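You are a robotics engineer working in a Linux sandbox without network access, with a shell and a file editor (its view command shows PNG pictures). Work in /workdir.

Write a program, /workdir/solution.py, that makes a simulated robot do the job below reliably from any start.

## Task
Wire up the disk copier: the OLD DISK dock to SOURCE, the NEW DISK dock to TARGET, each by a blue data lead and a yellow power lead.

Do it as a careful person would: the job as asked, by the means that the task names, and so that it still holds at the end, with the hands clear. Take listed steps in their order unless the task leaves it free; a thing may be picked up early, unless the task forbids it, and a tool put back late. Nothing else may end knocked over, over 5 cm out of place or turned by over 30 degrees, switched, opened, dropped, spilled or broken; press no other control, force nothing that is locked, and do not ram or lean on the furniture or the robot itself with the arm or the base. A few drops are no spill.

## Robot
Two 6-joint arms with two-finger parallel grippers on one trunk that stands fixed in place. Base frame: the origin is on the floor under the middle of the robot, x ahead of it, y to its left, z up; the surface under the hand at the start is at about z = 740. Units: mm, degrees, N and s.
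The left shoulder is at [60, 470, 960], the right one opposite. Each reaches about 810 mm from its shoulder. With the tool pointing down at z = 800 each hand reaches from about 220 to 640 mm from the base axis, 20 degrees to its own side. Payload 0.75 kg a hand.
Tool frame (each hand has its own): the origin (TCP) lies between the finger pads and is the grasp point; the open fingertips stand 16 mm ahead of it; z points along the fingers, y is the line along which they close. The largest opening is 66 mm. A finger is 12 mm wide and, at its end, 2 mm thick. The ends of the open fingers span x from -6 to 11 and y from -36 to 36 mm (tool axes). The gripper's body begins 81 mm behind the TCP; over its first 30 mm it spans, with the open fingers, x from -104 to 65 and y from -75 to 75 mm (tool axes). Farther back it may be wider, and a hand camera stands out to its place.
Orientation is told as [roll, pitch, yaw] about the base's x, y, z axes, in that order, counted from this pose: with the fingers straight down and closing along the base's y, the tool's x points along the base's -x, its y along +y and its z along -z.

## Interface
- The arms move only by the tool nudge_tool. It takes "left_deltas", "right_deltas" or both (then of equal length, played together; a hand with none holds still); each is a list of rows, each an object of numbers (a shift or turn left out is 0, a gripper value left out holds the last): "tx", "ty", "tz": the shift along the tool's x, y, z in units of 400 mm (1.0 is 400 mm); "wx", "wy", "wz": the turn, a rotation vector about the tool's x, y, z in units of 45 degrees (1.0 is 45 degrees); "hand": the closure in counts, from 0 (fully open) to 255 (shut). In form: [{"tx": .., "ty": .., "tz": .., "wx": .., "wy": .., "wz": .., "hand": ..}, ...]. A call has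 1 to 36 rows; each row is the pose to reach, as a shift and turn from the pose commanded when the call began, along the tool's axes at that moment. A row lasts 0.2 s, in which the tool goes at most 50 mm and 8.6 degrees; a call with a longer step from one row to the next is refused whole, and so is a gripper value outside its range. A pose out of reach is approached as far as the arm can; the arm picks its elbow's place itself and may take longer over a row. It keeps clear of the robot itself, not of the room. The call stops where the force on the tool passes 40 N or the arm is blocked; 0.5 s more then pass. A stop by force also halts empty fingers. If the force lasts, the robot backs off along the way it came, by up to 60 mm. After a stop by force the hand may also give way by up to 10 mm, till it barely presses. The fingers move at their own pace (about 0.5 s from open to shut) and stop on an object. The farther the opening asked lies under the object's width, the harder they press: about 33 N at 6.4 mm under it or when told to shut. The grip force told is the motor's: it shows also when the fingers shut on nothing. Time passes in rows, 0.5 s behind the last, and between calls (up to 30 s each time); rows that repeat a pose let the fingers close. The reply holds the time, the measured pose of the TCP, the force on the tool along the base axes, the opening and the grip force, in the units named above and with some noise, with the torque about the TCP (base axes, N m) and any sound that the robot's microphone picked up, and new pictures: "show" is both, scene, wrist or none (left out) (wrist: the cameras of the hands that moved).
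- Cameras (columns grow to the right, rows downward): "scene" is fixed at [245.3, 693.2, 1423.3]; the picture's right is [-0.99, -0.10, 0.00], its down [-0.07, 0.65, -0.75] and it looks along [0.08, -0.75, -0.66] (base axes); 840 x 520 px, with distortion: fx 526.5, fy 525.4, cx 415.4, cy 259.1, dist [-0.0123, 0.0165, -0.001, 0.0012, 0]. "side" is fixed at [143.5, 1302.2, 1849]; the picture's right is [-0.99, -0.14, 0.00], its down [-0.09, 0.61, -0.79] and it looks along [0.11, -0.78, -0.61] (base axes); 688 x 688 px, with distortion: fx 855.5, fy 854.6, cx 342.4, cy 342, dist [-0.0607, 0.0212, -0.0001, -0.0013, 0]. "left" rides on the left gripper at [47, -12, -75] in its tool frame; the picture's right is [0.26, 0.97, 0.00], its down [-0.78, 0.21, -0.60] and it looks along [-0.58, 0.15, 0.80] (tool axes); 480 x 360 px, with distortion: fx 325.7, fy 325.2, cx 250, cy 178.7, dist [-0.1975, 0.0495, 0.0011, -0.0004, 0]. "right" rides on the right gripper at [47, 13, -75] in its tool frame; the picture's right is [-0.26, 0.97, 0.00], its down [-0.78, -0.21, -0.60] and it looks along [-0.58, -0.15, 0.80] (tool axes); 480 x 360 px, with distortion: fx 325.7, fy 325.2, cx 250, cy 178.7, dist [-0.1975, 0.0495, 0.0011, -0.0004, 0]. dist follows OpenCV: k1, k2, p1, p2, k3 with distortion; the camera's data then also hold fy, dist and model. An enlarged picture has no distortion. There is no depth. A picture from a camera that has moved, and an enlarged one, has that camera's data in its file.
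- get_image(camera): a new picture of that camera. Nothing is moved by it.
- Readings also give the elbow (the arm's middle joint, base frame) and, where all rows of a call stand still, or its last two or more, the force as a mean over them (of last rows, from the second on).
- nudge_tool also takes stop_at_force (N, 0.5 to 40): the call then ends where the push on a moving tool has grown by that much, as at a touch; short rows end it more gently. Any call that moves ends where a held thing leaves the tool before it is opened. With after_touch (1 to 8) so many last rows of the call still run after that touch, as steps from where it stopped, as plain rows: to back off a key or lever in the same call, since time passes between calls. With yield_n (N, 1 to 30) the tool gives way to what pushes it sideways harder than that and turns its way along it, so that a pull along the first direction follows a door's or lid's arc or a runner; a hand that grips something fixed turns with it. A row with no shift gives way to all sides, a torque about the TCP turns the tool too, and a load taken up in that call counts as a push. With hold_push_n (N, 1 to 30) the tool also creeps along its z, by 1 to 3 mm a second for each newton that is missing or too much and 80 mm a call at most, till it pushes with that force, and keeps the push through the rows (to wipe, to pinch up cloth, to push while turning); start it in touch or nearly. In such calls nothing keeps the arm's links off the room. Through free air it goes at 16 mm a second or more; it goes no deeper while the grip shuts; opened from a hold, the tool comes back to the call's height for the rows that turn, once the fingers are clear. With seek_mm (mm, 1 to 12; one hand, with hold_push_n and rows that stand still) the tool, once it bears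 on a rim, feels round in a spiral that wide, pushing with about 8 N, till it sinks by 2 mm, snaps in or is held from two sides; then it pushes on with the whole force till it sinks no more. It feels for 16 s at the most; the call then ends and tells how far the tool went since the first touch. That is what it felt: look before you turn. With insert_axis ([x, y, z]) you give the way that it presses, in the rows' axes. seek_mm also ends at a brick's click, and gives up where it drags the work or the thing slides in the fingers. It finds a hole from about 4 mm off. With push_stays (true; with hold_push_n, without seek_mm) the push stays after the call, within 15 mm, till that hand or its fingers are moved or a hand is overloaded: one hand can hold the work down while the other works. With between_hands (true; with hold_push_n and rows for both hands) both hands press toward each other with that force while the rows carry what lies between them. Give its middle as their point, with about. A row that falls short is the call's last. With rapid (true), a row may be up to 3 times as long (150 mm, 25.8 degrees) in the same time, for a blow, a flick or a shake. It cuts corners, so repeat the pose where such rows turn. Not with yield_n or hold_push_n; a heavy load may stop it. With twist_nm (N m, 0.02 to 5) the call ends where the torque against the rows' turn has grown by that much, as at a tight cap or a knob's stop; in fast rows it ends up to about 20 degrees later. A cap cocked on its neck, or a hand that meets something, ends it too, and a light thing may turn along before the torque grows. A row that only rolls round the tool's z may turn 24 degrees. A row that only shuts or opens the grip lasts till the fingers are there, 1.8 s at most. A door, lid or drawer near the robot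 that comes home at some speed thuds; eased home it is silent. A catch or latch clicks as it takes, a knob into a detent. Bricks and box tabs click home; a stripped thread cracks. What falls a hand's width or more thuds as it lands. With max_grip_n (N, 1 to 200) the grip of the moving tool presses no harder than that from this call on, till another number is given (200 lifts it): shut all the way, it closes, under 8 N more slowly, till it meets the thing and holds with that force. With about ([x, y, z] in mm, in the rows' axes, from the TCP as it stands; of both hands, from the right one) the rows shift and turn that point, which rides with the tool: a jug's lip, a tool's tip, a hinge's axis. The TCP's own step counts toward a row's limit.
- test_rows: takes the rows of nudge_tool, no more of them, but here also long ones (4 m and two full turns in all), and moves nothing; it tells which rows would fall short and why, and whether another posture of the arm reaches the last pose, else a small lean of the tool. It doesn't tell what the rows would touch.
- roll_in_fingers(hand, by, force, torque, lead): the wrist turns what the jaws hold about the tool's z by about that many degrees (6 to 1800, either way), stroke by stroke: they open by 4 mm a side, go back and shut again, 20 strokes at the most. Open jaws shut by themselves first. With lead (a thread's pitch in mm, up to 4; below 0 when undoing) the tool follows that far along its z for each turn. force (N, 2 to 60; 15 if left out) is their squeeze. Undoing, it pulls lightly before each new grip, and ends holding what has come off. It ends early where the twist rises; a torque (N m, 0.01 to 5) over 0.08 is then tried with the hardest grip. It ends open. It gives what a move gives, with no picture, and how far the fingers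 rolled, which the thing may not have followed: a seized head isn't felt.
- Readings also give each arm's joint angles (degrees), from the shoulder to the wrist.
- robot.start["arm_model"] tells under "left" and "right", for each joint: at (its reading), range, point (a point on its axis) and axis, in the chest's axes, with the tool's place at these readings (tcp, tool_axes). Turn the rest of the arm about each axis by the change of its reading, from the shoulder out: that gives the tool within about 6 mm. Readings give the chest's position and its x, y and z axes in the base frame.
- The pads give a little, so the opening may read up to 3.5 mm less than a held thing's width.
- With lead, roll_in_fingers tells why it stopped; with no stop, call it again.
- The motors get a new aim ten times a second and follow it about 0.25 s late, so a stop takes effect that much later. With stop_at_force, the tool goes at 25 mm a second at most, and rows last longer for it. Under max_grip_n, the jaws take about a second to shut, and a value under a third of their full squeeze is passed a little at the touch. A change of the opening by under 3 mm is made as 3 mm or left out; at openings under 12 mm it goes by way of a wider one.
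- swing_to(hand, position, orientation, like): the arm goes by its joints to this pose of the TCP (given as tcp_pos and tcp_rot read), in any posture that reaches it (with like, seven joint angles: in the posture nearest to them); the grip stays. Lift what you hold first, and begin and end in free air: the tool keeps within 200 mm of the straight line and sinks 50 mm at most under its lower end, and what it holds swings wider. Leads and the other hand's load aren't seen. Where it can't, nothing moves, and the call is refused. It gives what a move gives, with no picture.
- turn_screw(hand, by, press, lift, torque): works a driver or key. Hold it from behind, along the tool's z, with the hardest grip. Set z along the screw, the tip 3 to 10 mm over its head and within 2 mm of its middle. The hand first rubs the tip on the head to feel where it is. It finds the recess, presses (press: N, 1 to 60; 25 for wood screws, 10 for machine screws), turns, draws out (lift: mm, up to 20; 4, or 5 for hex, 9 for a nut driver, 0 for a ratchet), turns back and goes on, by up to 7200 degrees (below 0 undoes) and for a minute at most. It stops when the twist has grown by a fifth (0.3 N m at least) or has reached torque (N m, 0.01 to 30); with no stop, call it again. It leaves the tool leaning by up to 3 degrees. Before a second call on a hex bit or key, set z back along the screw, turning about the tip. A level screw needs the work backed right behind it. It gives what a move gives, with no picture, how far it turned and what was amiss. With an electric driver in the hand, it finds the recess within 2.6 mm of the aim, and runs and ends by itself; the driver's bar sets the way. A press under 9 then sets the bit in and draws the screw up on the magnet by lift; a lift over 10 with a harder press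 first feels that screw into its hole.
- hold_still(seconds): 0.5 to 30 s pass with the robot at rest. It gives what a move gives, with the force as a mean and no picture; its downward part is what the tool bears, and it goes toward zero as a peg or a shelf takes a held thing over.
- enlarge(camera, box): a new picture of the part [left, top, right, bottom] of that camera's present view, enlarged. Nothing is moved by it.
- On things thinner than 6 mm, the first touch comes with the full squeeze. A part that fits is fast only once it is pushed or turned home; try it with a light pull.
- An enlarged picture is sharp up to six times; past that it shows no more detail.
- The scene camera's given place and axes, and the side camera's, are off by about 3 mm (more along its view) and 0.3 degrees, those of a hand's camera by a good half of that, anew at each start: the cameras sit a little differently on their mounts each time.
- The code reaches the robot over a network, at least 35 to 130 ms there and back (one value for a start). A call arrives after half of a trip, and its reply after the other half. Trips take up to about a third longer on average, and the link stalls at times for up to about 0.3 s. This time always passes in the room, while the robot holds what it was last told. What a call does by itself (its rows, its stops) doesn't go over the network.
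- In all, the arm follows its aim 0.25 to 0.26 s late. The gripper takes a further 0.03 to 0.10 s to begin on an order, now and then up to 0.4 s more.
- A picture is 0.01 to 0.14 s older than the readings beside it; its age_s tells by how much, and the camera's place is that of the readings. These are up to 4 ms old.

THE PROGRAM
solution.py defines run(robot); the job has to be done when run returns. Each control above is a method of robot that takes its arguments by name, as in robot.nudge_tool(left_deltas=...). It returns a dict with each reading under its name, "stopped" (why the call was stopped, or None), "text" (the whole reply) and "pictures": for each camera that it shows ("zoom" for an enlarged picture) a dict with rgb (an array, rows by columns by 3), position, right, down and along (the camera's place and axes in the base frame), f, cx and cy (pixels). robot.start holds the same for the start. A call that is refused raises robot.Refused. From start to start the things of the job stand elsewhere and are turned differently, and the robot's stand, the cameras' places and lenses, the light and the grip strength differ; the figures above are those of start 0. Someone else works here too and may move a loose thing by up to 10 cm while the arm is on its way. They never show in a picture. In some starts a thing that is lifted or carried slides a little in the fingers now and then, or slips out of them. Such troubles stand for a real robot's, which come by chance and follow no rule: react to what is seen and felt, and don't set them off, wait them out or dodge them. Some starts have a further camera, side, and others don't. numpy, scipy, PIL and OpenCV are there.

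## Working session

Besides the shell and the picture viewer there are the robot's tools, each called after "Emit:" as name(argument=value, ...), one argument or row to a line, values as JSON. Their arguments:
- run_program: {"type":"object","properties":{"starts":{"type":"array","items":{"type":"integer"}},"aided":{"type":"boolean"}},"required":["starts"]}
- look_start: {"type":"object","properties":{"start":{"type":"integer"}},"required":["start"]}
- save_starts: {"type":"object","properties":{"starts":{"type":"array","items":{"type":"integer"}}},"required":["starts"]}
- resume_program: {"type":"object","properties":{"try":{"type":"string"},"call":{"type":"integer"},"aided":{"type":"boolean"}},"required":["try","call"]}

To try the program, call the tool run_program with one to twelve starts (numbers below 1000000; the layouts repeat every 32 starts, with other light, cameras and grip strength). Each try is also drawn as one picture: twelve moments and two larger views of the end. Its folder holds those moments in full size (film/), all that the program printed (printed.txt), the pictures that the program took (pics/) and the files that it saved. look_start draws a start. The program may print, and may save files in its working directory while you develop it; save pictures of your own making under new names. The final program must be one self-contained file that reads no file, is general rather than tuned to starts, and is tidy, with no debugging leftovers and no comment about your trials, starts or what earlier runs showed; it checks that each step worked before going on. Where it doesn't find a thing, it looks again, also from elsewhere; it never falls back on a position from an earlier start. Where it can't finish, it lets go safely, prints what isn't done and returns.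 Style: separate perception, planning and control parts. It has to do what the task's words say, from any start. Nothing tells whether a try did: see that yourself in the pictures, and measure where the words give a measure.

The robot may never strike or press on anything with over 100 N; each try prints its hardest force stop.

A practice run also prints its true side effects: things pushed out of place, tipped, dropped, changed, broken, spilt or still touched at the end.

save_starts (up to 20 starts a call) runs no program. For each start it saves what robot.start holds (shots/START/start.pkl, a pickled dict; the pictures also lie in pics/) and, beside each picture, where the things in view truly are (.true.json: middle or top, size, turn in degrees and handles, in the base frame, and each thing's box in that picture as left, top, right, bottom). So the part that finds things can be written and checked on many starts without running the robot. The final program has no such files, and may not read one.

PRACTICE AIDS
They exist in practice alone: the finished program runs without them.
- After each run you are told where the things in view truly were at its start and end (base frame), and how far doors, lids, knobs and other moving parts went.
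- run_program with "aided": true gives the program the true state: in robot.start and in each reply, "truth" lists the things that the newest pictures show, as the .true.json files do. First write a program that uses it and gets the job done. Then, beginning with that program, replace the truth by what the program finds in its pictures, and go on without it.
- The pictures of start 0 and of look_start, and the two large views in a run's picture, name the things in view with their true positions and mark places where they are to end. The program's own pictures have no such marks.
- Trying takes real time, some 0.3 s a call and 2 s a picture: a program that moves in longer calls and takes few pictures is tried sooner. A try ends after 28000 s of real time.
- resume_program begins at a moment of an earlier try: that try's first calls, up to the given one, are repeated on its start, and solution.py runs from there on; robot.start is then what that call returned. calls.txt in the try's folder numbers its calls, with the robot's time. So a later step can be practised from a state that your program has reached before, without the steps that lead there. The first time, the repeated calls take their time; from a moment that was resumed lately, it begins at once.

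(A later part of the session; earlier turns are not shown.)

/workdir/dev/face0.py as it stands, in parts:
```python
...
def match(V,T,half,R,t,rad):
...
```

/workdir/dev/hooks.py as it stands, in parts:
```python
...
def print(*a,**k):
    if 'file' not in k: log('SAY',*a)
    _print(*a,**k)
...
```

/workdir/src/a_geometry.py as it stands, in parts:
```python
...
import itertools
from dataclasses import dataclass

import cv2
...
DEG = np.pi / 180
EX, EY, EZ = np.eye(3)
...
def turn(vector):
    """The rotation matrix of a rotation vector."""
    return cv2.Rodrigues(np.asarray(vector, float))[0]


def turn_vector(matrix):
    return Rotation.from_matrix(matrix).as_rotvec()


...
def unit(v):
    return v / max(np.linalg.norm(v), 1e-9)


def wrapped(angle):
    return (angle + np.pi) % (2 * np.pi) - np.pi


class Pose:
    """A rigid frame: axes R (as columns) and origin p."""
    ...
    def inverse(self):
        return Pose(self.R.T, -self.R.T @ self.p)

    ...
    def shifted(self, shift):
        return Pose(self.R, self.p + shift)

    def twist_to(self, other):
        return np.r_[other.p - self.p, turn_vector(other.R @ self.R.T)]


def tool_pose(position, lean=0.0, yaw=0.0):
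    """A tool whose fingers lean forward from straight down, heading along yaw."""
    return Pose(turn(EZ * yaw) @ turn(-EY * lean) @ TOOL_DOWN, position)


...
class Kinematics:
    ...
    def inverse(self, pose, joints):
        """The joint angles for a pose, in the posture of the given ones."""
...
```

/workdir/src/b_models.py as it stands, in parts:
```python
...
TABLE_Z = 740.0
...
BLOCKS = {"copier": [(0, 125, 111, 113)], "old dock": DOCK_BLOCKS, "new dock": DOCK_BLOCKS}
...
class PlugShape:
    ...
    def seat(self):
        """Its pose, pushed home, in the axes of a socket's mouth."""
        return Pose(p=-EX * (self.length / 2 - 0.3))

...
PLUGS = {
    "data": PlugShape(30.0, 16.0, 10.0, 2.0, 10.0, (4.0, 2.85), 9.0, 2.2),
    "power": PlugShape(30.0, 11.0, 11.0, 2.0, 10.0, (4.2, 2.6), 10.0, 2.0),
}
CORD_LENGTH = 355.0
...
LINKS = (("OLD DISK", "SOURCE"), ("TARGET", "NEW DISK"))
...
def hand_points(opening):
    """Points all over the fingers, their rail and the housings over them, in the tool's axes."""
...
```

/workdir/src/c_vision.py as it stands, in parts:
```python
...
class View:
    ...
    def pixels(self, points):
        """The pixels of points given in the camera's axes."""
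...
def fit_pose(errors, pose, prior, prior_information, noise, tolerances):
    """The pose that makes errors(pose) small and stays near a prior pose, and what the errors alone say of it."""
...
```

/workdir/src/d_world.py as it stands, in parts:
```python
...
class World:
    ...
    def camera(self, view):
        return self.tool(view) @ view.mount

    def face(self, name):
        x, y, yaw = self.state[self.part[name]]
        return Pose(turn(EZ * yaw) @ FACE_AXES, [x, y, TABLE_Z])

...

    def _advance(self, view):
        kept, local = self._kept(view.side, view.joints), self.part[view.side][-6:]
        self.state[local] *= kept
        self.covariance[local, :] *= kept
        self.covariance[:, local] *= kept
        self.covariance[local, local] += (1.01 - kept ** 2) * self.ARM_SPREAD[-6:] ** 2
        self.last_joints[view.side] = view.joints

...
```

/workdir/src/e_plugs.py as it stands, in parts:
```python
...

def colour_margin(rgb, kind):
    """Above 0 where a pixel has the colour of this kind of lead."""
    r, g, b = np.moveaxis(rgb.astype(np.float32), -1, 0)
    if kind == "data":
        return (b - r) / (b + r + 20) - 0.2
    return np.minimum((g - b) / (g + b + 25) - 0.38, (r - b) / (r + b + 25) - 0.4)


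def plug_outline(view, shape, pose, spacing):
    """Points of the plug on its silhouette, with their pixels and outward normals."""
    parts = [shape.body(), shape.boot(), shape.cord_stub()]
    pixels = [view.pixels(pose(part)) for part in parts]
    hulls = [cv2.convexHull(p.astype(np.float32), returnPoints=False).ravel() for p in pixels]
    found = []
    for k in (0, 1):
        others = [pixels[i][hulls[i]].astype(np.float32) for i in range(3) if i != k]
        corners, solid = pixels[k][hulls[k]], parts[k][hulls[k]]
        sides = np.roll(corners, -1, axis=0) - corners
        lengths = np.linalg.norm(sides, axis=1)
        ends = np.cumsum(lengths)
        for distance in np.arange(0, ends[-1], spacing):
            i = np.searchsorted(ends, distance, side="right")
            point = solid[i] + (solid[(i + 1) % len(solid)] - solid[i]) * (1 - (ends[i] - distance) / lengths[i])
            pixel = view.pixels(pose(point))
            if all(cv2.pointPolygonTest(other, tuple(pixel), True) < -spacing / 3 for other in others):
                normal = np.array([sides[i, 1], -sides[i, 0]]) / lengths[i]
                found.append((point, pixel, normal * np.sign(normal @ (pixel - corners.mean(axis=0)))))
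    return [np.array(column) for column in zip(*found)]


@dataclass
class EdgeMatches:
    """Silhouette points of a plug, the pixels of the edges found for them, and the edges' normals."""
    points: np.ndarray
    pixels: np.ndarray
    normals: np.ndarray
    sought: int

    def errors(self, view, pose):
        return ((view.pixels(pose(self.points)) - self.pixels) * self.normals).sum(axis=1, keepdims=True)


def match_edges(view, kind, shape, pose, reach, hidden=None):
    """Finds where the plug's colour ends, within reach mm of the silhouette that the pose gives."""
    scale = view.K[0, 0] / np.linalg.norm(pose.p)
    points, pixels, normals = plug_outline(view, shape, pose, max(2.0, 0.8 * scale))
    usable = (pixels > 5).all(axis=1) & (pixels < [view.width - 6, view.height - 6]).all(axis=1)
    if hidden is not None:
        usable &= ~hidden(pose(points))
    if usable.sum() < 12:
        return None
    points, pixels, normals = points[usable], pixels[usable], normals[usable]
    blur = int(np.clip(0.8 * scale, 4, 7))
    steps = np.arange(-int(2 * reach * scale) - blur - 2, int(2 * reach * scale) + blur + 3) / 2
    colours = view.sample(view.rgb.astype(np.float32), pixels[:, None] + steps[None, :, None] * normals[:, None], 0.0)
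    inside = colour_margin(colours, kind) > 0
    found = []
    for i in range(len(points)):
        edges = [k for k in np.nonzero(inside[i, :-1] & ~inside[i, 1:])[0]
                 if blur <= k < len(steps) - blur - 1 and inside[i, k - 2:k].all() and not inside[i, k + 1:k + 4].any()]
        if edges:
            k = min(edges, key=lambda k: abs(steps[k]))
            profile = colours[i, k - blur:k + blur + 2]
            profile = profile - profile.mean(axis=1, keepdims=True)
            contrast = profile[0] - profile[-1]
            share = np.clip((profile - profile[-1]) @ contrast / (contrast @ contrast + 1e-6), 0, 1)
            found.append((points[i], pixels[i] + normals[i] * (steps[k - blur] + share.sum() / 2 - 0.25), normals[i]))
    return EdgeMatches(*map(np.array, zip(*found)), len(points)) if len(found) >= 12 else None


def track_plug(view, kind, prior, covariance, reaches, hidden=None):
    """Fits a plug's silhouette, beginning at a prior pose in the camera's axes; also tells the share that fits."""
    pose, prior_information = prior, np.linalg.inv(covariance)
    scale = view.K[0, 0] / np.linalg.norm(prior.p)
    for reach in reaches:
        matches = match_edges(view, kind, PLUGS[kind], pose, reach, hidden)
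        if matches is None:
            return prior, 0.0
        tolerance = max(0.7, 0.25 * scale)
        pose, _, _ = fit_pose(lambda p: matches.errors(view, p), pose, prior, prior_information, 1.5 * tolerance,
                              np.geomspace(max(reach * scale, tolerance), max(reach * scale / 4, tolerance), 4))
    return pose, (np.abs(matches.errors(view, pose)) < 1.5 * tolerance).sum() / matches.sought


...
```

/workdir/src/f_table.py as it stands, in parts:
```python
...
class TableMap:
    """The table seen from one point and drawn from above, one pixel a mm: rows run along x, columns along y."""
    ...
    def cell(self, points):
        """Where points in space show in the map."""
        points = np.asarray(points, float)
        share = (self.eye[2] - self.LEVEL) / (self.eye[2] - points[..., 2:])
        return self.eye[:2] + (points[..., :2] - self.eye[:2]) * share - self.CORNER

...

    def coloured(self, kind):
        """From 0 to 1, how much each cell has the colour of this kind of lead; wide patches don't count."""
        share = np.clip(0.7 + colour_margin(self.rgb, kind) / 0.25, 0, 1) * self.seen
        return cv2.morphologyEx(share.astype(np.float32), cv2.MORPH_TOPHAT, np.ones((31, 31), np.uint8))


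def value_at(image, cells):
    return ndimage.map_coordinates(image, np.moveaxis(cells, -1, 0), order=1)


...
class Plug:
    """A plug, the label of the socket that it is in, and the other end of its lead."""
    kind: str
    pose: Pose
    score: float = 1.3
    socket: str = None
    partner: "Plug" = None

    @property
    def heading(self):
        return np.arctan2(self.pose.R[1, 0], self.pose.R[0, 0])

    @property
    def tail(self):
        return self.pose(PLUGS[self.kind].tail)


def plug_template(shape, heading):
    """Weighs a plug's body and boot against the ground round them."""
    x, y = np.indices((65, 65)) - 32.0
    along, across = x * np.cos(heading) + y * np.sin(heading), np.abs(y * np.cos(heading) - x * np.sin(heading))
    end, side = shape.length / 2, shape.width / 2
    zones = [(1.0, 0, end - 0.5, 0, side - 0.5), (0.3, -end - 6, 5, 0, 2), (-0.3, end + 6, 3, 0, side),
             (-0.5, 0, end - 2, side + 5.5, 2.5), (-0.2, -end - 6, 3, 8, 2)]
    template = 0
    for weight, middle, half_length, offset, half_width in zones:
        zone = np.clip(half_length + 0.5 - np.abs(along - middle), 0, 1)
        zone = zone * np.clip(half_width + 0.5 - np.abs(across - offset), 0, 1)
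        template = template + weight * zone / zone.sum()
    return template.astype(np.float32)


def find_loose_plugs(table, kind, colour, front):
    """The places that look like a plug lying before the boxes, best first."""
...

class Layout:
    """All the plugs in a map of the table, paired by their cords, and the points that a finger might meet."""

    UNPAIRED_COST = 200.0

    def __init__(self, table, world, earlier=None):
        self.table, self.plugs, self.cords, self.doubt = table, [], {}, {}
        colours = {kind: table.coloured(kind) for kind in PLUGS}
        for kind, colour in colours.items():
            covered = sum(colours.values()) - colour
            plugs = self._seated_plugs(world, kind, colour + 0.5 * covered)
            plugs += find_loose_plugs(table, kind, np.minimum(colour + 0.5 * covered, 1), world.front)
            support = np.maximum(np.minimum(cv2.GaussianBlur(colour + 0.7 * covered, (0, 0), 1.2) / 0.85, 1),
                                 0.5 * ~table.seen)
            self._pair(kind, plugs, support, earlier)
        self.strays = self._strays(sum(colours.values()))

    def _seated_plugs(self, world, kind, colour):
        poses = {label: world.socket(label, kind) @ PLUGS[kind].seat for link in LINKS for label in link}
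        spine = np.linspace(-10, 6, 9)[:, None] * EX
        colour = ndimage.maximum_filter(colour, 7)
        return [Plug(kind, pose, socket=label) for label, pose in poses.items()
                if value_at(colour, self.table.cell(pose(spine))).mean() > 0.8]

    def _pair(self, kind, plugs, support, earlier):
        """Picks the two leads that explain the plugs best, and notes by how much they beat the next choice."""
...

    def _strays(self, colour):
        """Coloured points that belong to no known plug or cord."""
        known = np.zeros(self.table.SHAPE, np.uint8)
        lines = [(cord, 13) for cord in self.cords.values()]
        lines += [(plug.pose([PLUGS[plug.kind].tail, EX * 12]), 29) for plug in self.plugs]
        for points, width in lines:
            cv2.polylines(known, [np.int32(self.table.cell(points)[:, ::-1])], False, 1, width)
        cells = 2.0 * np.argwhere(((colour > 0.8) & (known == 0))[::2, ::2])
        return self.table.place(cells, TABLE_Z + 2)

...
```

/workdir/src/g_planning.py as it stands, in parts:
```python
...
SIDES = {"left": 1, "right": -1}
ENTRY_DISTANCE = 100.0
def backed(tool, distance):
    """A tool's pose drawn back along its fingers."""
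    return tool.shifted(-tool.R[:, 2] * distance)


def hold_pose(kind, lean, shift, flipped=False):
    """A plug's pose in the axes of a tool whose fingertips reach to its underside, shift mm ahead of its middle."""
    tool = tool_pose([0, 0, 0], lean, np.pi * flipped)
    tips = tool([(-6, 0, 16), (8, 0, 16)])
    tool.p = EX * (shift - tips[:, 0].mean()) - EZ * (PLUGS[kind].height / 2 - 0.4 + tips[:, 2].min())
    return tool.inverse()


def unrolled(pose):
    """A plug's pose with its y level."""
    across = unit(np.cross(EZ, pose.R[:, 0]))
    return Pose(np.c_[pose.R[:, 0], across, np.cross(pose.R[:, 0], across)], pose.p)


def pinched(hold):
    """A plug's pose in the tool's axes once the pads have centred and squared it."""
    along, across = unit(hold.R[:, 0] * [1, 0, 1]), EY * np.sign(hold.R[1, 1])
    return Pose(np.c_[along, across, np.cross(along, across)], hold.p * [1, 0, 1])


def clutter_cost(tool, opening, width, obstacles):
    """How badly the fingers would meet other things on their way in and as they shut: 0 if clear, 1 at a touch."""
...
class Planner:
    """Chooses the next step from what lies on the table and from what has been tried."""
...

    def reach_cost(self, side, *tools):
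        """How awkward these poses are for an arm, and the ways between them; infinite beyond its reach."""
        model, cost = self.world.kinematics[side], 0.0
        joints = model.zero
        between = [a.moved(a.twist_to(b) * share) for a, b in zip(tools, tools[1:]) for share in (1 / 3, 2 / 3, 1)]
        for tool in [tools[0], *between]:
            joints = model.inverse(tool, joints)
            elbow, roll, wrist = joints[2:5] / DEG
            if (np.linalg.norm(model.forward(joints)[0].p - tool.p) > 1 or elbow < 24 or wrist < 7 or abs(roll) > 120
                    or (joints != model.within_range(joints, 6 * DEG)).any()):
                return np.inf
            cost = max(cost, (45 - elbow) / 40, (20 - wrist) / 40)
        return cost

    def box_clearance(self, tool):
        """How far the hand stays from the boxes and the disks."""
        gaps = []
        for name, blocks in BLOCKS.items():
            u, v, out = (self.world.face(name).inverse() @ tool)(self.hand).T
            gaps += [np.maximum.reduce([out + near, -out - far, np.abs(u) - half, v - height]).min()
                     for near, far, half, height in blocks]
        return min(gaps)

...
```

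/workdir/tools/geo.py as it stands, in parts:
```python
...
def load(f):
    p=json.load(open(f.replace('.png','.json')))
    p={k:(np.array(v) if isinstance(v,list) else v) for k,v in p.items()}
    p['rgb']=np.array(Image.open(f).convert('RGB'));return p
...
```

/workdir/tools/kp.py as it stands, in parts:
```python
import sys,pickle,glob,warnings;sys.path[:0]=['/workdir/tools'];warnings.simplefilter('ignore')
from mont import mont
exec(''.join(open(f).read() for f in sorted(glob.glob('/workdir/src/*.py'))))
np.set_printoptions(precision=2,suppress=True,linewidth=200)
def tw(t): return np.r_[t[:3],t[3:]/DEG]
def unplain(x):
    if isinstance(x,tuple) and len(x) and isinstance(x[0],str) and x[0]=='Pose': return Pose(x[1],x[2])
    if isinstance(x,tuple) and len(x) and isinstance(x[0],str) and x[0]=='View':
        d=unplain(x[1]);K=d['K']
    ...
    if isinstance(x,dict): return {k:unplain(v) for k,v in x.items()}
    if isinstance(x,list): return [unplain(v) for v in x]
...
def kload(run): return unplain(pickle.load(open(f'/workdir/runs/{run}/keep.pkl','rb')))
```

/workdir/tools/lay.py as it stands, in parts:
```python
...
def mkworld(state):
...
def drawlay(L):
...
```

```bash
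cd /workdir; sed -n '/^def robust_step/,/^def fit_pose/p' src/c_vision.py | head -20; python3 - <<'EOF'
p='/workdir/src/e_plugs.py';s=open(p).read()
a=s.index('def colour_margin');b=s.index('def plug_outline')
s=s[:a]+'''def tint(rgb, kind):
    """How strongly pixels have the colour of this kind of lead: about 0 on the table, and 0.5 on the lead."""
    r, g, b = np.moveaxis(rgb.astype(np.float32), -1, 0)
    if kind == "data":
        return (b - r) / (b + r + 20)
    return (np.minimum(r, g) - b) / (np.minimum(r, g) + b + 25) - 0.1


'''+s[b:]
s=s.replace("inside = colour_margin(colours, kind) > 0","inside = tint(colours, kind) > LEAST_TINT")
s=s.replace('''def tint(rgb''','''LEAST_TINT = 0.2


def tint(rgb''')
a=s.index('@dataclass\nclass EdgeMatches');b=s.index('def match_edges')
s=s[:a]+'''@dataclass
class EdgeMatches:
    """Silhouette points of a plug, the pixels of the edges found for them, and the edges' normals per mm."""
    points: np.ndarray
    pixels: np.ndarray
    normals: np.ndarray
    sought: int

    def errors(self, view, pose):
        return ((view.pixels(pose(self.points)) - self.pixels) * self.normals).sum(axis=1, keepdims=True)


'''+s[b:]
s=s.replace('''            found.append((points[i], pixels[i] + normals[i] * (steps[k - blur] + share.sum() / 2 - 0.25), normals[i]))
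''','''            edge = pixels[i] + normals[i] * (steps[k - blur] + share.sum() / 2 - 0.25)
            found.append((points[i], edge, normals[i] / scale))
''')
s=s.replace("max(2.0, 0.8 * scale))","0.8 * scale)")
a=s.index('def track_plug')
s=s[:a]+'''def track_plug(shots, kind, prior, covariance, reaches, hidden=None):
    """Fits a plug's silhouette in shots (views with their cameras' poses); also tells the share of it that fits."""
    pose, prior_information, tolerance = prior, np.linalg.inv(covariance), 0.1 + 0.15 * len(shots)
    shots = [(view, camera.inverse()) for view, camera in shots]

    def errors(trial):
        return np.vstack([match.errors(view, to_camera @ trial) for match, (view, to_camera) in zip(matches, shots)])

    for reach in reaches:
        matches = [match_edges(view, kind, PLUGS[kind], to_camera @ pose, reach, hidden) for view, to_camera in shots]
        if None in matches:
            return prior, 0.0
        pose, _, _ = fit_pose(errors, pose, prior, prior_information, 1.5 * tolerance,
                              np.geomspace(max(reach, tolerance), max(reach / 4, tolerance), 4))
    return pose, (np.abs(errors(pose)) < 1.5 * tolerance).sum() / sum(match.sought for match in matches)


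def spread(frame, shifts, degrees):
    """The covariance of a twist that has these spreads along and about the axes of a frame."""
    axes = np.kron(np.eye(2), frame.R)
    return axes @ np.diag(np.r_[shifts, np.radians(degrees)] ** 2) @ axes.T


def best_fit(shots, kind, guesses, shifts, degrees, reaches, hidden=None):
    """Tries guesses of a plug's pose until one fits well; gives the best fit and its share."""
    best = None, -1.0
    for guess in guesses:
        pose, share = track_plug(shots, kind, guess, spread(guess, shifts, degrees), reaches, hidden)
        if share > best[1] + 0.02:
            best = pose, share
        if share > GOOD_SHARE:
            break
    return best


def locate_loose_plug(shot, plug):
    """A loose plug's true pose from one near picture; None unless it lies about as expected."""
    pose, share = best_fit([shot], plug.kind, [plug.pose], [5, 5, 2], [2.5, 2.5, 8], (7, 4, 2, 1.2, 0.7))
    return pose if share > GOOD_SHARE and np.linalg.norm(turn_vector(plug.pose.R.T @ pose.R)[:2]) < 8 * DEG else None


def search_loose_plug(shots, plug, eye):
    """A loose plug's true pose from two near pictures, however it is rolled, tilted or hung up; None if it is gone."""
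    sight = (eye - plug.pose.p) / (eye - plug.pose.p)[2]
    rolls = (0, 30, -30) if plug.kind == "power" else (0, 30, -30, 60, -60, 90)
    guesses = [plug.pose.shifted(sight * lift) @ Pose(turn(EY * pitch * DEG) @ turn(EX * roll * DEG))
               for lift, pitch in ((2, 0), (8, 20), (8, -15), (16, 0), (16, 40), (30, 15)) for roll in rolls]
    pose, share = best_fit(shots, plug.kind, guesses, [8, 8, 8], [10, 10, 10], (8, 6, 4, 2.5, 1.5, 1))
    return pose if share > 0.5 and pose.p[2] > TABLE_Z else None


def locate_held_plug(view, kind, hold):
    """A held plug's pose in the tool's axes; it may have slid or swivelled between the pads."""
    def behind_near_finger(points):
        x, y, _ = (view.mount(points) - hold.p * EY).T
        return (y * np.sign(view.mount.p[1]) > PLUGS[kind].width / 2 - 2) & (x < 14)

    guesses = [hold @ Pose(turn(EY * pitch * DEG), EX * slide)
               for pitch in (0, 12, -12, 25, -25) for slide in (0, -6, 6)]
    pose, share = best_fit([(view, view.mount)], kind, guesses, [2.5, 1.5, 2], [0.8, 4, 0.8], (4, 2, 1, 0.6),
                           behind_near_finger)
    return pose if share > 0.55 else None


def gap_to_seat(shot, kind, seat):
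    """How far a plug stands out from its seat in a socket; None if it isn't there."""
    guesses = [seat @ Pose(p=-EX * out) for out in (0, 4, 8)]
    pose, share = best_fit([shot], kind, guesses, [4, 0.7, 0.3], [3, 1.5, 3], (3, 1.5, 0.8))
    return -(seat.inverse() @ pose).p[0] if share > 0.45 else None


def first_is_on_top(shot, kind, point, ways):
    """At a crossing of two cords of one colour: whether the shading there runs along the first of their two ways."""
    view, to_camera = shot[0], shot[1].inverse()
    scale = view.K[0, 0] / np.linalg.norm(to_camera(point))
    middle, *ahead = view.pixels(to_camera(point + np.array([np.zeros(3), *ways])))
    grid = np.dstack(np.indices(view.grey.shape)[::-1])
    cord = np.uint8(cv2.GaussianBlur(tint(view.rgb, kind), (0, 0), 0.3 * scale) > LEAST_TINT)
    inset = cv2.distanceTransform(cord, cv2.DIST_L2, 5) / scale
    thickest = cv2.GaussianBlur(inset, (0, 0), 0.6 * scale) - 0.05 * np.linalg.norm(grid - middle, axis=2) / scale
    centre = grid.reshape(-1, 2)[np.argmax(thickest)]
    patch = (np.linalg.norm(grid - centre, axis=2) < 1.5 * PLUGS[kind].cord_radius * scale) & (inset > 0.9)
    slopes = np.dstack(np.gradient(cv2.GaussianBlur(view.grey, (0, 0), 0.25 * scale))[::-1])[patch]
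    changes = [np.abs(slopes @ unit(pixel - middle)).sum() for pixel in ahead]
    return changes[0] < changes[1]


'''
s=s.replace("LEAST_TINT = 0.2\n","LEAST_TINT = 0.2\nGOOD_SHARE = 0.82\n")
open(p,'w').write(s)
p='/workdir/src/f_table.py';s=open(p).read()
s=s.replace('''        share = np.clip(0.7 + colour_margin(self.rgb, kind) / 0.25, 0, 1) * self.seen
        return cv2.morphologyEx(share.astype(np.float32), cv2.MORPH_TOPHAT, np.ones((31, 31), np.uint8))
''','''        tints = np.maximum(tint(self.rgb, kind), -0.08) * self.seen
        narrow = cv2.morphologyEx(tints.astype(np.float32), cv2.MORPH_TOPHAT, np.ones((35, 35), np.uint8))
        return np.clip((narrow - 0.07) / 0.22, 0, 1)
''')
open(p,'w').write(s)
EOF
cat > tools/allmaps.py <<'EOF'
import sys;sys.path[:0]=['/workdir/tools']
from lay import *
for run in sys.argv[1:]:
    L=None;o=[]
    for m in [k for k in kload(run) if k['tag']=='map']:
        w=mkworld(m['state']);L=Layout(TableMap(m['views'],m['cams']),w,L)
        f=lambda k:'%s/%d'%('+'.join(str(c) for c,_ in L.choices[k][1]),(L.choices[k][0]+[999])[1]-L.choices[k][0][0])
        o.append('%s%d:%s,%s,%d,%.2f'%(m['views'][0].side[0],len(L.plugs),f('data'),f('power'),len(L.strays),min(p.score for p in L.plugs)))
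    print(run,' '.join(o))
EOF
time python3 tools/allmaps.py 013_start1 013_start3 013_start5 013_start7
```

```text
def robust_step(errors, pose, tolerance):
    """The normal equations for a twist of the pose, with far-off rows of errors(pose) weighted down."""
    error = errors(pose)
    steps = np.array([1e-2] * 3 + [1e-4] * 3)
    slope = np.stack([(errors(pose.moved(twist)) - error) / step for twist, step in zip(np.diag(steps), steps)], -1)
    weight = 1 / (1 + (error ** 2).sum(axis=1) / tolerance ** 2) ** 2
    weighted = (slope * weight[:, None, None]).reshape(-1, 6)
    return weighted.T @ slope.reshape(-1, 6), -weighted.T @ error.ravel()


def fit_pose(errors, pose, prior, prior_information, noise, tolerances):
013_start1 l8:11+12/37,13+51/74,0,1.04 l8:10+12/31,13+44/84,26,1.04 l8:13+11/49,11+51/75,4,1.04 l8:15+11/47,16+52/80,5,1.03 l8:11+11/52,12+47/81,2,1.03 l8:8+11/54,15+51/73,3,1.03 l8:9+11/57,18+51/75,7,1.04 l8:8+12/58,13+49/80,3,1.03 l8:9+11/180,14+55/78,3,1.06 l8:11+12/173,13+50/80,8,1.06 l8:12+12/182,12+63/66,45,1.06 l8:11+17/183,12+67/22,266,0.97 r6:16+13/184,18/156,585,1.19 r6:19+12/182,18/168,579,1.24 l8:12+14/186,11+60/29,247,0.98 l8:13+14/186,34+13/86,42,1.03
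013_start3 l8:12+13/108,13+101/17,0,1.02 l8:10+12/91,26+95/27,0,1.04 l8:12+12/173,26+102/22,0,1.04 l7:14+13/163,107/16,382,1.03 l7:16+13/164,107/14,390,1.02 l8:12+27/147,24+120/3,42,1.03 l8:11+26/155,25+114/7,27,1.02 l8:26+27/161,24+115/5,46,1.02 l8:14+20/175,24+111/7,41,1.02 l6:20+25/175,21/176,543,1.29 r8:15+17/183,21+26/119,65,1.10 r8:12+11/188,21+52/96,124,1.12 l6:20+30/170,21/176,539,1.29 l8:21+22/179,22+66/46,78,1.00
013_start5 l8:10+11/182,11+44/101,0,1.09 l8:9+11/181,17+47/100,30,1.11 l8:11+11/182,19+47/100,18,1.10 l8:11+17/174,19+69/76,28,1.09 l7:10+19/176,19/173,272,1.24 l7:10+13/186,16/180,464,1.15 r8:13+14/186,17+19/114,105,1.04 l7:11+14/186,17/174,266,1.24 l7:11+18/182,17/180,278,1.23 r8:34+9/166,32+18/162,195,1.22 r8:32+14/167,37+18/155,208,1.19 r8:30+26/169,31+20/169,213,1.30
013_start7 l8:12+25/172,19+15/170,0,1.23 l8:25+14/168,13+20/167,0,1.23 l8:17+13/178,20+14/160,15,1.22 l8:15+12/185,12+19/165,17,1.22 r8:69+13/132,55+16/139,128,1.29 r8:70+12/130,57+19/144,110,1.29 r8:66+11/134,57+29/141,34,1.15 r8:76+12/124,65+38/123,29,1.13 r8:78+54/122,59+19/141,36,1.30
real	3m7.585s
user	3m4.952s
sys	0m3.152s
```

```bash
cd /workdir; python3 - <<'EOF'
import sys;sys.path[:0]=['/workdir/tools']
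from lay import *
import collections
calls=pickle.load(open('runs/013_start3/calls.pkl','rb'))
K=kload('013_start3')
for k in [k for k in K if 'view' in k][:6]: print(k['tag'],calls[k['n']][1],k['view'].rgb.shape,k['view'].K[0,0])
w=mkworld(K[0]['state']);P=Planner(w);mount=K[0]['views'][0].mount
for eye in ((280,90,1110),(280,0,1110),(300,0,1090),(320,0,1100),(300,-20,1080)):
  for lean in (-20,-12):
    o=[]
    for swing in (36,28,20,0,-28,-45):
        axes=turn(EX*swing*DEG)@tool_pose([0,0,0],lean*DEG).R;t=Pose(axes,np.array(eye)-axes@mount.p)
        m=w.kinematics['left'];q=m.inverse(t,m.zero);o.append((q[[2,4]]/DEG).round().astype(int).tolist())
    print(eye,lean,o)
from PIL import Image
M=[k for k in K if k['tag']=='map'][1]
Image.fromarray(np.hstack([cv2.resize(v.rgb,(320,240)) for v in M['views']])).save('v.png')
EOF
```

```text
loose {'camera': 'left', 'box': [163, 0, 350, 140]} (358, 480, 3) 745.1
held {'camera': 'left', 'box': [167, 48, 344, 180]} (358, 480, 3) 837.2
held {'camera': 'left', 'box': [164, 48, 341, 181]} (358, 480, 3) 832.4
held {'camera': 'left', 'box': [163, 48, 341, 182]} (358, 480, 3) 826.5
held {'camera': 'left', 'box': [163, 48, 341, 182]} (358, 480, 3) 826.5
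gap {'camera': 'left', 'box': [183, 22, 332, 133]} (358, 480, 3) 960.8
(280, 90, 1110) -20 [[46, 137], [50, 130], [54, 122], [65, 103], [79, 80], [87, 69]]
(280, 90, 1110) -12 [[45, 134], [50, 127], [54, 119], [66, 99], [82, 73], [90, 62]]
(280, 0, 1110) -20 [[3, 156], [2, 151], [1, 145], [18, 121], [54, 84], [65, 69]]
(280, 0, 1110) -12 [[2, 154], [1, 148], [1, 142], [24, 116], [58, 77], [70, 61]]
(300, 0, 1090) -20 [[2, 155], [1, 149], [1, 143], [12, 122], [52, 83], [64, 69]]
(300, 0, 1090) -12 [[1, 152], [1, 146], [1, 140], [20, 115], [57, 77], [68, 61]]
(320, 0, 1100) -20 [[1, 155], [1, 150], [1, 144], [1, 128], [43, 89], [56, 73]]
(320, 0, 1100) -12 [[1, 152], [1, 147], [1, 141], [1, 126], [49, 82], [62, 65]]
(300, -20, 1080) -20 [[1, 154], [1, 148], [1, 142], [1, 126], [46, 84], [59, 69]]
(300, -20, 1080) -12 [[1, 151], [1, 145], [1, 139], [1, 123], [51, 77], [64, 61]]
```

View /workdir/v.png

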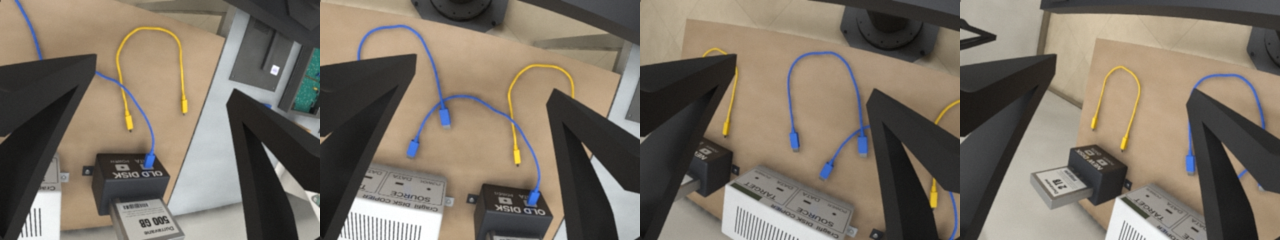

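```bash
cd /workdir; python3 - <<'EOF'
import sys;sys.path[:0]=['/workdir/tools']
from lay import *
from PIL import Image
ims=[]
for run,i in (('013_start3',9),('013_start7',5)):
    m=[k for k in kload(run) if k['tag']=='map'][i];T=TableMap(m['views'],m['cams']);L=Layout(T,mkworld(m['state']))
    c=np.dstack([T.coloured('power'),T.coloured('power'),T.coloured('data')])[::-1,::-1]*255
    sl=np.s_[:350,560:940] if run[-1]=='3' else np.s_[:350,100:480]
    ims+=[drawlay(L)[sl],c.astype(np.uint8)[sl]];print(L.choices)
Image.fromarray(np.hstack(ims)).save('v.png')
EOF
```

```text
{'data': ([80, 255, 261], [(20, 392), (25, 408)]), 'power': ([74, 250, 10415], [(21, 352)])}
{'data': ([82, 212, 269], [(70, 400), (12, 376)]), 'power': ([75, 219, 253], [(57, 412), (19, 356)])}
```

View /workdir/v.png

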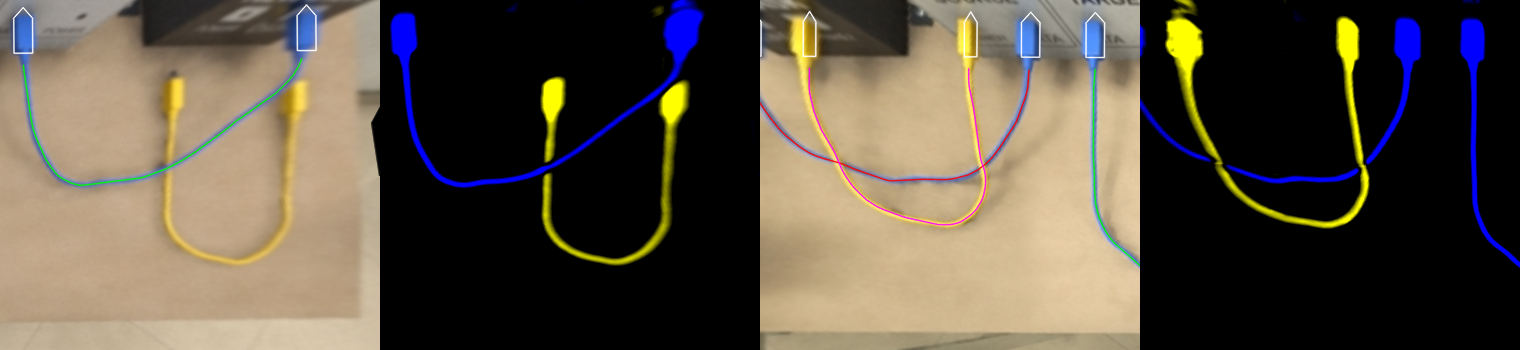

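```bash
cd /workdir; python3 - <<'EOF'
p='/workdir/src/f_table.py';s=open(p).read()
a=s.index('    def coloured');b=s.index('def value_at')
s=s[:a]+'''    def tinted(self, kind):
        """How much more each cell has the colour of this kind of lead than the ground round it."""
        tints = np.maximum(tint(self.rgb, kind), -0.08) * self.seen
        return cv2.morphologyEx(tints.astype(np.float32), cv2.MORPH_TOPHAT, np.ones((35, 35), np.uint8))


'''+s[b:]
s=s.replace("(-0.5, 0, end - 2, side + 5.5, 2.5), (-0.2, -end - 6, 3, 8, 2)]","(-0.5, 0, end - 2, side + 6.5, 2.5), (-0.2, -end - 7, 3, 8.5, 2)]")
a=s.index('        colours = {kind: table.coloured');b=s.index('    def _seated_plugs')
s=s[:a]+'''        self.tints = {kind: table.tinted(kind) for kind in PLUGS}
        for kind, own in self.tints.items():
            covered = np.clip((sum(self.tints.values()) - own - 0.06) / 0.16, 0, 1)
            solid = np.minimum(np.clip((own - 0.12) / 0.22, 0, 1) + 0.55 * covered, 1)
            faint = cv2.GaussianBlur(np.clip((own - 0.04) / 0.16, 0, 1) + 0.7 * covered, (0, 0), 1.2)
            plugs = self._seated_plugs(world, kind, solid) + find_loose_plugs(table, kind, solid, world.front)
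            self._pair(kind, plugs, np.maximum(np.minimum(faint / 0.85, 1), 0.5 * ~table.seen), earlier)
        self.strays = self._strays(sum(self.tints.values()) > 0.25)

'''+s[b:]
s=s.replace("def _strays(self, colour):","def _strays(self, coloured):").replace("((colour > 0.8) & (known == 0))","(coloured & (known == 0))")
open(p,'w').write(s)
EOF
(python3 tools/allmaps.py 013_start1 013_start5 & python3 tools/allmaps.py 013_start3 013_start7; wait)
```

```text
013_start3 l8:10+10/103,11+10/162,0,1.19 l8:10+10/89,19+10/165,0,1.20 l8:10+11/172,19+10/165,0,1.20 l7:12+10/170,19/153,370,1.18 l7:13+9/171,18/154,381,1.19 l8:10+20/162,20+19/151,42,1.17 l8:11+17/171,20+19/152,23,1.18 l8:20+20/171,17+18/152,45,1.18 l8:12+14/180,18+19/155,39,1.19 l8:16+13/184,16+20/115,197,1.05 r8:14+16/184,16+18/170,62,1.25 r8:8+10/190,16+18/170,119,1.25 l8:17+13/183,17+20/117,199,1.06 l8:16+19/181,18+18/153,77,1.18
013_start7 l8:12+21/173,14+11/179,0,1.27 l8:20+12/173,14+11/180,0,1.27 l8:13+13/181,15+12/166,15,1.25 l8:13+11/186,10+14/166,17,1.21 r8:33+10/166,11+15/175,125,1.27 r8:32+10/167,12+15/172,102,1.26 r8:32+9/168,11+22/126,33,1.07 r8:32+9/167,12+28/125,27,1.09 r8:33+52/148,11+15/178,28,1.30
013_start1 l8:10+10/35,11+11/168,0,1.21 l8:8+10/31,9+10/131,4,1.03 l8:6+11/63,11+10/132,4,1.03 l8:8+11/63,10+10/129,3,1.02 l8:7+10/69,10+9/131,2,1.02 l8:6+10/52,10+11/132,3,1.02 l8:6+9/49,11+11/131,6,1.03 l8:6+10/50,11+11/128,2,1.02 l8:10+9/184,11+10/143,3,1.09 l8:9+11/182,10+10/144,8,1.10 l8:9+9/186,18+10/144,42,1.09 l8:10+13/187,11+17/136,258,1.12 r8:12+11/187,16+11/74,95,0.98 r6:11+10/190,15/181,554,1.29 l8:9+10/190,10+17/140,240,1.12 l8:13+12/187,16+10/133,41,1.09
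013_start5 l8:10+11/187,10+12/175,0,1.23 l8:8+10/185,11+14/173,28,1.23 l8:9+10/185,9+16/176,16,1.24 l8:9+9/185,15+31/130,27,1.12 l7:9+10/184,16/178,252,1.28 l8:8+9/190,15+20/107,171,0.97 r8:12+13/187,14+15/165,103,1.20 l7:9+9/191,14/171,246,1.25 l7:11+10/190,13/176,262,1.24 r8:25+10/175,19+13/167,194,1.22 r8:23+11/177,19+14/151,204,1.15 r8:24+21/175,18+16/178,208,1.30
```

```bash
cd /workdir; python3 - <<'EOF'
p='/workdir/src/f_table.py';s=open(p).read()
s=s.replace('''    @property
    def tail(self):
        return self.pose(PLUGS[self.kind].tail)

''','''    @property
    def tail(self):
        return self.pose(PLUGS[self.kind].tail)

    @property
    def roll(self):
        """How far it is rolled about its length from lying flat, either way up."""
        return wrapped(2 * np.arctan2(self.pose.R[2, 1], self.pose.R[2, 2])) / 2

    @property
    def on_edge(self):
        return self.kind == "data" and abs(self.roll) > 60 * DEG

''')
s=s.replace('''        self.table, self.plugs, self.cords, self.doubt = table, [], {}, {}
''','''        self.table, self.plugs, self.cords, self.doubt = table, [], {}, {}
        self.buried = []
''')
s=s.replace('''    def _strays(self''','''    def crossings(self):
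        """Where two leads cross that are both still unplugged."""
        lines = {plug: np.vstack([np.linspace(plug.pose(EX * 12), plug.tail, 10), cord,
                                  np.linspace(plug.partner.tail, plug.partner.pose(EX * 12), 10)])
                 for plug, cord in self.cords.items() if not plug.socket and not plug.partner.socket}
        for plugs in itertools.combinations(lines, 2):
            first, second = (lines[plug] for plug in plugs)
            gaps = np.linalg.norm(first[:, None, :2] - second[:, :2], axis=2)
            i, j = np.unravel_index(np.argmin(gaps), gaps.shape)
            if gaps[i, j] < 3.5:
                yield Crossing(plugs, (first[i] + second[j]) / 2,
                               [unit(np.gradient(line, axis=0)[k]) for line, k in ((first, i), (second, j))])

    def first_shows_whole(self, crossing):
        """At a crossing of two colours: whether the first lead is the one that has no gap there."""
        least = []
        for plug, way in zip(crossing.plugs, crossing.ways):
            along, across = np.arange(-9, 10)[:, None, None] * way, np.arange(-3, 4)[:, None] * np.cross(EZ, way)
            least.append(value_at(self.tints[plug.kind], self.table.cell(crossing.point + along + across)).max(axis=1).min())
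        return least[0] > least[1]

    def _strays(self''')
s=s.replace('''class Layout:''','''@dataclass
class Crossing:
    """Two leads, each named by one of its plugs, the point where they cross, and each one's way there."""
    plugs: tuple
    point: np.ndarray
    ways: list


class Layout:''')
open(p,'w').write(s)

p='/workdir/src/g_planning.py';s=open(p).read()
a=s.index('def unrolled');b=s.index('def pinched')
s=s[:a]+'''def grip_frame(plug):
    """The frame by which the fingers take a loose plug: rolled with it as far as the table leaves them room."""
    shape, roll = PLUGS[plug.kind], plug.roll
    if plug.kind == "power" or plug.on_edge:
        roll = wrapped(4 * roll) / 4
    height, reach = max(plug.pose.p[2] - TABLE_Z, shape.height / 2), shape.width / 2 + 8
    follow = np.clip(abs(roll) - 5 * DEG, 0, np.arcsin(min((height - 3) / reach, 0.55)))
    raised = max(0.0, reach * np.sin(follow) + shape.height / 2 - height)
    along = plug.pose.R[:, 0]
    across = unit(np.cross(EZ, along))
    level = Pose(np.c_[along, across, np.cross(along, across)], plug.pose.p)
    return level @ Pose(turn(EX * follow * np.sign(roll))) @ Pose(p=EZ * raised)


'''+s[b:]
a=s.index('@dataclass\nclass Step');b=s.index('    def reach_cost')
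s=s[:a]+'''def link_of(label):
    return next(link for link in LINKS if label in link)


def mate(label):
    """The label of the socket that is to be joined to this one."""
    return next(other for other in link_of(label) if other != label)


def strain(label, tail, other_tail):
    """How ill a lead lies with the end meant for a socket here: looped over itself, or dragged and twisted."""
    to_its_side = (tail[1] - other_tail[1]) * (1 if label == link_of(label)[0] else -1)
    return np.clip((100 - to_its_side) / 50, 0, 2) + np.clip((np.hypot(*(tail - other_tail)[:2]) - 255) / 40, 0, 2.5)


def hanging_cord(first, last):
    """Seen from above, a cord whose ends both lead away from the boxes."""
    t = np.linspace(0, 1, 40)[:, None]
    curves = [first + (last - first) * (3 - 2 * t) * t ** 2 - EX * 3 * depth * t * (1 - t) for depth in range(0, 260, 10)]
    return min(curves, key=lambda curve: abs(np.linalg.norm(np.diff(curve, axis=0), axis=1).sum() - CORD_LENGTH))


@dataclass
class Step:
    """A plug, the socket it is meant for, the hand and hold for it, and maybe a spot on the table that it goes to first."""
    cost: float
    plug: Plug
    label: str
    side: str
    hold: Pose
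    opening: float
    spot: Pose = None


class Planner:
    """Chooses the next step from what lies on the table and from what has been tried."""

    SOCKET_LEANS = np.radians([26, 31, 21, 16, 36])
    MOVING_LEANS = np.radians([20, 5, 35, -10, -25])

    def __init__(self, world):
        self.world = world
        self.failed_grasps = []
        self.moves = Counter()
        self.hand = hand_points(24.0)

'''+s[b:]
a=s.index('    def box_clearance')
s=s[:a]+'''    def clearance(self, tool):
        """How far the hand stays from the boxes and the disks, and its body from the table."""
        gaps = [tool(self.hand[self.hand[:, 2] < -60])[:, 2].min() - TABLE_Z - 8]
        for name, blocks in BLOCKS.items():
            u, v, out = (self.world.face(name).inverse() @ tool)(self.hand).T
            gaps += [np.maximum.reduce([out + near, -out - far, np.abs(u) - half, v - height]).min()
                     for near, far, half, height in blocks]
        return min(gaps)

    def socket_cost(self, side, label, kind, hold):
        """How well a plug held in this way can be pushed home by this arm."""
        tool = self.world.seat(label, kind) @ hold.inverse()
        clearance = self.clearance(tool)
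        if clearance < 1.5:
            return np.inf
        room_to_swivel = self.clearance(self.world.seat(label, kind) @ Pose(turn(EY * 4 * DEG)) @ hold.inverse())
        return self.reach_cost(side, tool) + max(0.0, (5 - clearance) / 10) + 0.2 * (room_to_swivel < 2)

    def socket_hold(self, side, label, kind):
        """The best hold for an arm on a plug that is in a socket."""
        holds = [hold_pose(kind, lean, 0) for lean in self.SOCKET_LEANS]
        return min(holds, key=lambda hold: self.socket_cost(side, label, kind, hold))

    def other_viewpoint(self, side, tool):
        """A pose from which the hand's camera sees what lies before the fingers from the side."""
        poses = [backed(tool, distance) @ Pose(turn(EZ * roll * DEG)) for distance in (25, 60) for roll in (85, -85, 50, -50)]
        return next((pose for pose in poses if self.clearance(pose) > 15 and self.reach_cost(side, tool, pose) < np.inf),
                    backed(tool, 60))

    def _grasps(self, plug, obstacles, leans, shifts, flips):
        """Holds, tool poses and openings for a plug where it lies, the least hindered first."""
        width, frame, grasps = PLUGS[plug.kind].width, grip_frame(plug), []
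        obstacles = obstacles[np.linalg.norm(obstacles[:, :3] - plug.pose.p, axis=1) < 110]
        for flipped, (rank, lean), shift in itertools.product(flips, enumerate(leans), shifts):
            hold = hold_pose(plug.kind, lean, shift, flipped)
            tool = frame @ hold.inverse()
            cost, opening = min((clutter_cost(tool, width + room, width, obstacles) + (18 - room) / 30, width + room)
                                for room in (18, 12, 7))
            cost += 0.06 * rank + 0.04 * abs(shift - shifts[0]) + 0.2 * flipped + self._failure_cost(tool)
            if self.clearance(tool) > 4:
                grasps.append((cost, hold, tool, opening))
        return sorted(grasps, key=lambda grasp: grasp[0])

    def _failure_cost(self, tool):
        """A grasp that is like one which has failed costs more."""
        twists = [tool.twist_to(other) for other in self.failed_grasps]
        return sum(0.8 * np.exp(-np.sum((twist[:3] / 6) ** 2) - np.sum((twist[3:] / 0.25) ** 2)) for twist in twists)

    def _seated_tail(self, label, kind):
        return self.world.seat(label, kind)(PLUGS[kind].tail)

    def _direct_step(self, plug, label, layout):
        """The best way to take a plug straight to a socket, or None."""
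        if plug.on_edge:
            return None
        best = None
        for cost, hold, tool, opening in self._grasps(plug, layout.obstacles(plug), self.SOCKET_LEANS,
                                                      (2.5, 0, -3, -6), [False]):
            if best is not None and cost >= best.cost:
                break
            goal = self.world.socket(label, plug.kind).shifted(-EX * 60) @ hold.inverse()
            for side in SIDES:
                total = cost + self.socket_cost(side, label, plug.kind, hold)
                if total < np.inf:
                    total += self.reach_cost(side, tool, backed(tool, ENTRY_DISTANCE), goal)
                if total < (np.inf if best is None else best.cost):
                    best = Step(total, plug, label, side, hold, opening)
        if best is not None and not plug.partner.socket:
            best.cost += strain(label, self._seated_tail(label, plug.kind), plug.partner.tail)
        return best

    def _spots(self, plug, label, layout):
        """Clear places on the table from which a plug can go straight to a socket, with their costs, best first."""
        shape, socket, spots = PLUGS[plug.kind], self.world.socket(label, plug.kind), []
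        obstacles, hold = layout.obstacles(plug, own_cord=False), hold_pose(plug.kind, self.SOCKET_LEANS[0], 2.5)
        for back, y, heading in itertools.product((80, 105, 130, 155), range(-240, 241, 20), (0, -35, 35, -70, 70)):
            spot = Pose(turn(EZ * heading * DEG), [self.world.front - back, socket.p[1] + y, TABLE_Z + shape.height / 2])
            tail = spot(shape.tail)
            crowding = np.linalg.norm(obstacles[:, None, :2] - spot(np.outer([-20, 0, 20], EX))[:, :2], axis=2)
            cost = (np.clip((30 - crowding.min(initial=np.inf)) / 12, 0, 3) + strain(label, tail, plug.partner.tail)
                    + abs(y) / 1500 + abs(heading) / 500 + abs(wrapped(heading * DEG - plug.heading)) / 20)
            if not plug.partner.socket:
                cost += strain(mate(label), self._seated_tail(mate(label), plug.kind), tail)
            taut = plug.partner.socket and np.linalg.norm(tail - plug.partner.tail) > 0.85 * CORD_LENGTH
            if abs(spot.p[1] - self.world.face("copier").p[1]) < 330 and not taut:
                spots.append((cost, spot))
        sides = [side for side in SIDES if self.socket_cost(side, label, plug.kind, hold) < np.inf]
        spots = (item for item in sorted(spots, key=lambda item: item[0])
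                 if any(self.reach_cost(side, item[1] @ hold.inverse()) < 0.2 for side in sides))
        return list(itertools.islice(spots, 40))

    def _first_reached(self, spots, plug, side, tool, hold):
        """The best of the spots that a hand can carry a plug to; one held on edge is let go half tipped over."""
        tipping = (-1) ** self.moves[plug.kind]
        tips = [Pose(turn(EX * sign * 45 * DEG), EZ * 10) for sign in (tipping, -tipping)] if plug.on_edge else [Pose()]
        for tip, (cost, spot) in itertools.product(tips, spots):
            goal = spot @ tip @ hold.inverse()
            if self.clearance(goal) > 5 and self.reach_cost(side, tool, goal) < 0.45:
                return cost, spot @ tip
        return None, None

    def spot_for(self, step, layout, tool, hold):
        """Where a hand should put the plug of a step that it can't finish, or None."""
        return self._first_reached(self._spots(step.plug, step.label, layout), step.plug, step.side, tool, hold)[1]

    def _moving_step(self, plug, label, layout):
        """The best way to lay a plug down where it is handier, or None."""
        grasps = self._grasps(plug, layout.obstacles(plug), self.MOVING_LEANS, (0, 5, -5, 10, -10, -14), [False, True])
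        spots, best = self._spots(plug, label, layout), None
        for (cost, hold, tool, opening), side in itertools.product(grasps[:40] if spots else [], SIDES):
            cost += 0.7 + 0.5 * self.moves[label, plug.kind]
            if best is not None and cost + spots[0][0] > best.cost - 0.2:
                break
            if self.reach_cost(side, tool, backed(tool, ENTRY_DISTANCE)) < 0.45:
                spot_cost, spot = self._first_reached(spots, plug, side, tool, hold)
                if spot is not None and (best is None or cost + spot_cost < best.cost):
                    best = Step(cost + spot_cost, plug, label, side, hold, opening, spot)
        return best

    def step_for(self, plug, label, layout):
        """The best step toward getting this plug into this socket, or None."""
        steps = [self._direct_step(plug, label, layout)]
        if steps[0] is None or steps[0].cost > 0.9:
            steps.append(self._moving_step(plug, label, layout))
        return min(filter(None, steps), key=lambda step: step.cost, default=None)

    def _lead_for(self, layout, link, kind):
        """The lead that is begun in these sockets, or else the free one that lies on their side."""
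        leads, outward = layout.leads(kind), 1 if link == LINKS[0] else -1
        seated = [plug for plug in layout.plugs if plug.kind == kind and plug.socket in link]
        if seated:
            return next((lead for lead in leads if seated[0] in lead and
                         all(plug.socket in (*link, None) for plug in lead) and len(seated) == 1), None)
        free = [lead for lead in leads[::outward] if not any(plug.socket for plug in lead)]
        if free and (len(leads) == 2 or outward * (free[0][0].pose.p + free[0][1].pose.p
                                                   - 2 * self.world.face("copier").p)[1] > 160):
            return free[0]
        return None

    def _opening_cost(self, layout, lead, link):
        """What speaks against beginning this lead now: others that lie on it, and plugs that its cord would cover."""
        cord = hanging_cord(*(self._seated_tail(label, lead[0].kind) for label in link))
        distances = [np.linalg.norm((cord - plug.pose.p)[:, :2], axis=1).min()
                     for plug in layout.plugs if not plug.socket and plug not in lead]
        covering = 0.5 * np.clip((32 - np.array(distances)) / 16, 0, 1).sum()
        return 1.5 + covering + 2.5 * sum(plug in lead for plug in layout.buried)

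    def next_step(self, layout, near_link):
        """The best step of all, or None. A lead that is begun comes first, and then those of the nearer link."""
        wishes = []
        for link, kind in itertools.product(LINKS, PLUGS):
            lead = self._lead_for(layout, link, kind) or []
            loose = [plug for plug in lead if not plug.socket]
            if len(loose) == 1:
                wishes.append((0.0, loose[0], mate(loose[0].partner.socket)))
            elif loose:
                cost = self._opening_cost(layout, lead, link) + 0.8 * (link != near_link)
                wishes += [(cost, plug, label) for plug, label in zip(lead, link)]
        best = None
        for cost, plug, label in sorted(wishes, key=lambda wish: wish[0]):
            step = self.step_for(plug, label, layout) if best is None or cost < best.cost else None
            if step is not None and (best is None or step.cost + cost < best.cost):
                best = replace(step, cost=step.cost + cost)
        return best

    def undoing_step(self, layout):
        """A step that pulls out a plug whose lead can't join the right two sockets from there, or None."""
        seated = {(plug.socket, plug.kind): plug for plug in layout.plugs if plug.socket and plug.partner}
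        for (label, kind), plug in sorted(seated.items(), key=lambda item: "DISK" in item[0][0]):
            wrong = plug.partner.socket not in (None, mate(label))
            if (wrong or seated.get((mate(label), kind), plug.partner) is not plug.partner) and not layout.doubt[kind]:
                side = self.side_for(label, kind)
                hold = self.socket_hold(side, label, kind)
                step = Step(0.0, plug, mate(plug.partner.socket) if wrong else label, side, hold, PLUGS[kind].width + 14)
                step.spot = self.spot_for(step, layout, plug.pose @ hold.inverse(), hold)
                if step.spot is not None:
                    return step
        return None

    def side_for(self, label, kind):
        """The arm that reaches a socket best."""
        return "left" if self.world.socket(label, kind).p[1] > 0 else "right"


'''
open(p,'w').write(s)
p='/workdir/src/a_geometry.py';s=open(p).read()
s=s.replace("from dataclasses import dataclass\n","from collections import Counter\nfrom dataclasses import dataclass, replace\n")
open(p,'w').write(s)
p='/workdir/src/d_world.py';s=open(p).read()
s=s.replace('''    def _advance(self''','''    def seat(self, label, kind):
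        """The pose of a plug that is home in a socket."""
        return self.socket(label, kind) @ PLUGS[kind].seat

    def _advance(self''')
s=s.replace('''    def face(self, name):''','''    def shot(self, view):
        return view, self.camera(view)

    def face(self, name):''')
open(p,'w').write(s)
p='/workdir/src/f_table.py';s=open(p).read()
s=s.replace("world.socket(label, kind) @ PLUGS[kind].seat for","world.seat(label, kind) for")
open(p,'w').write(s)
EOF
```

```text
(no output)
```

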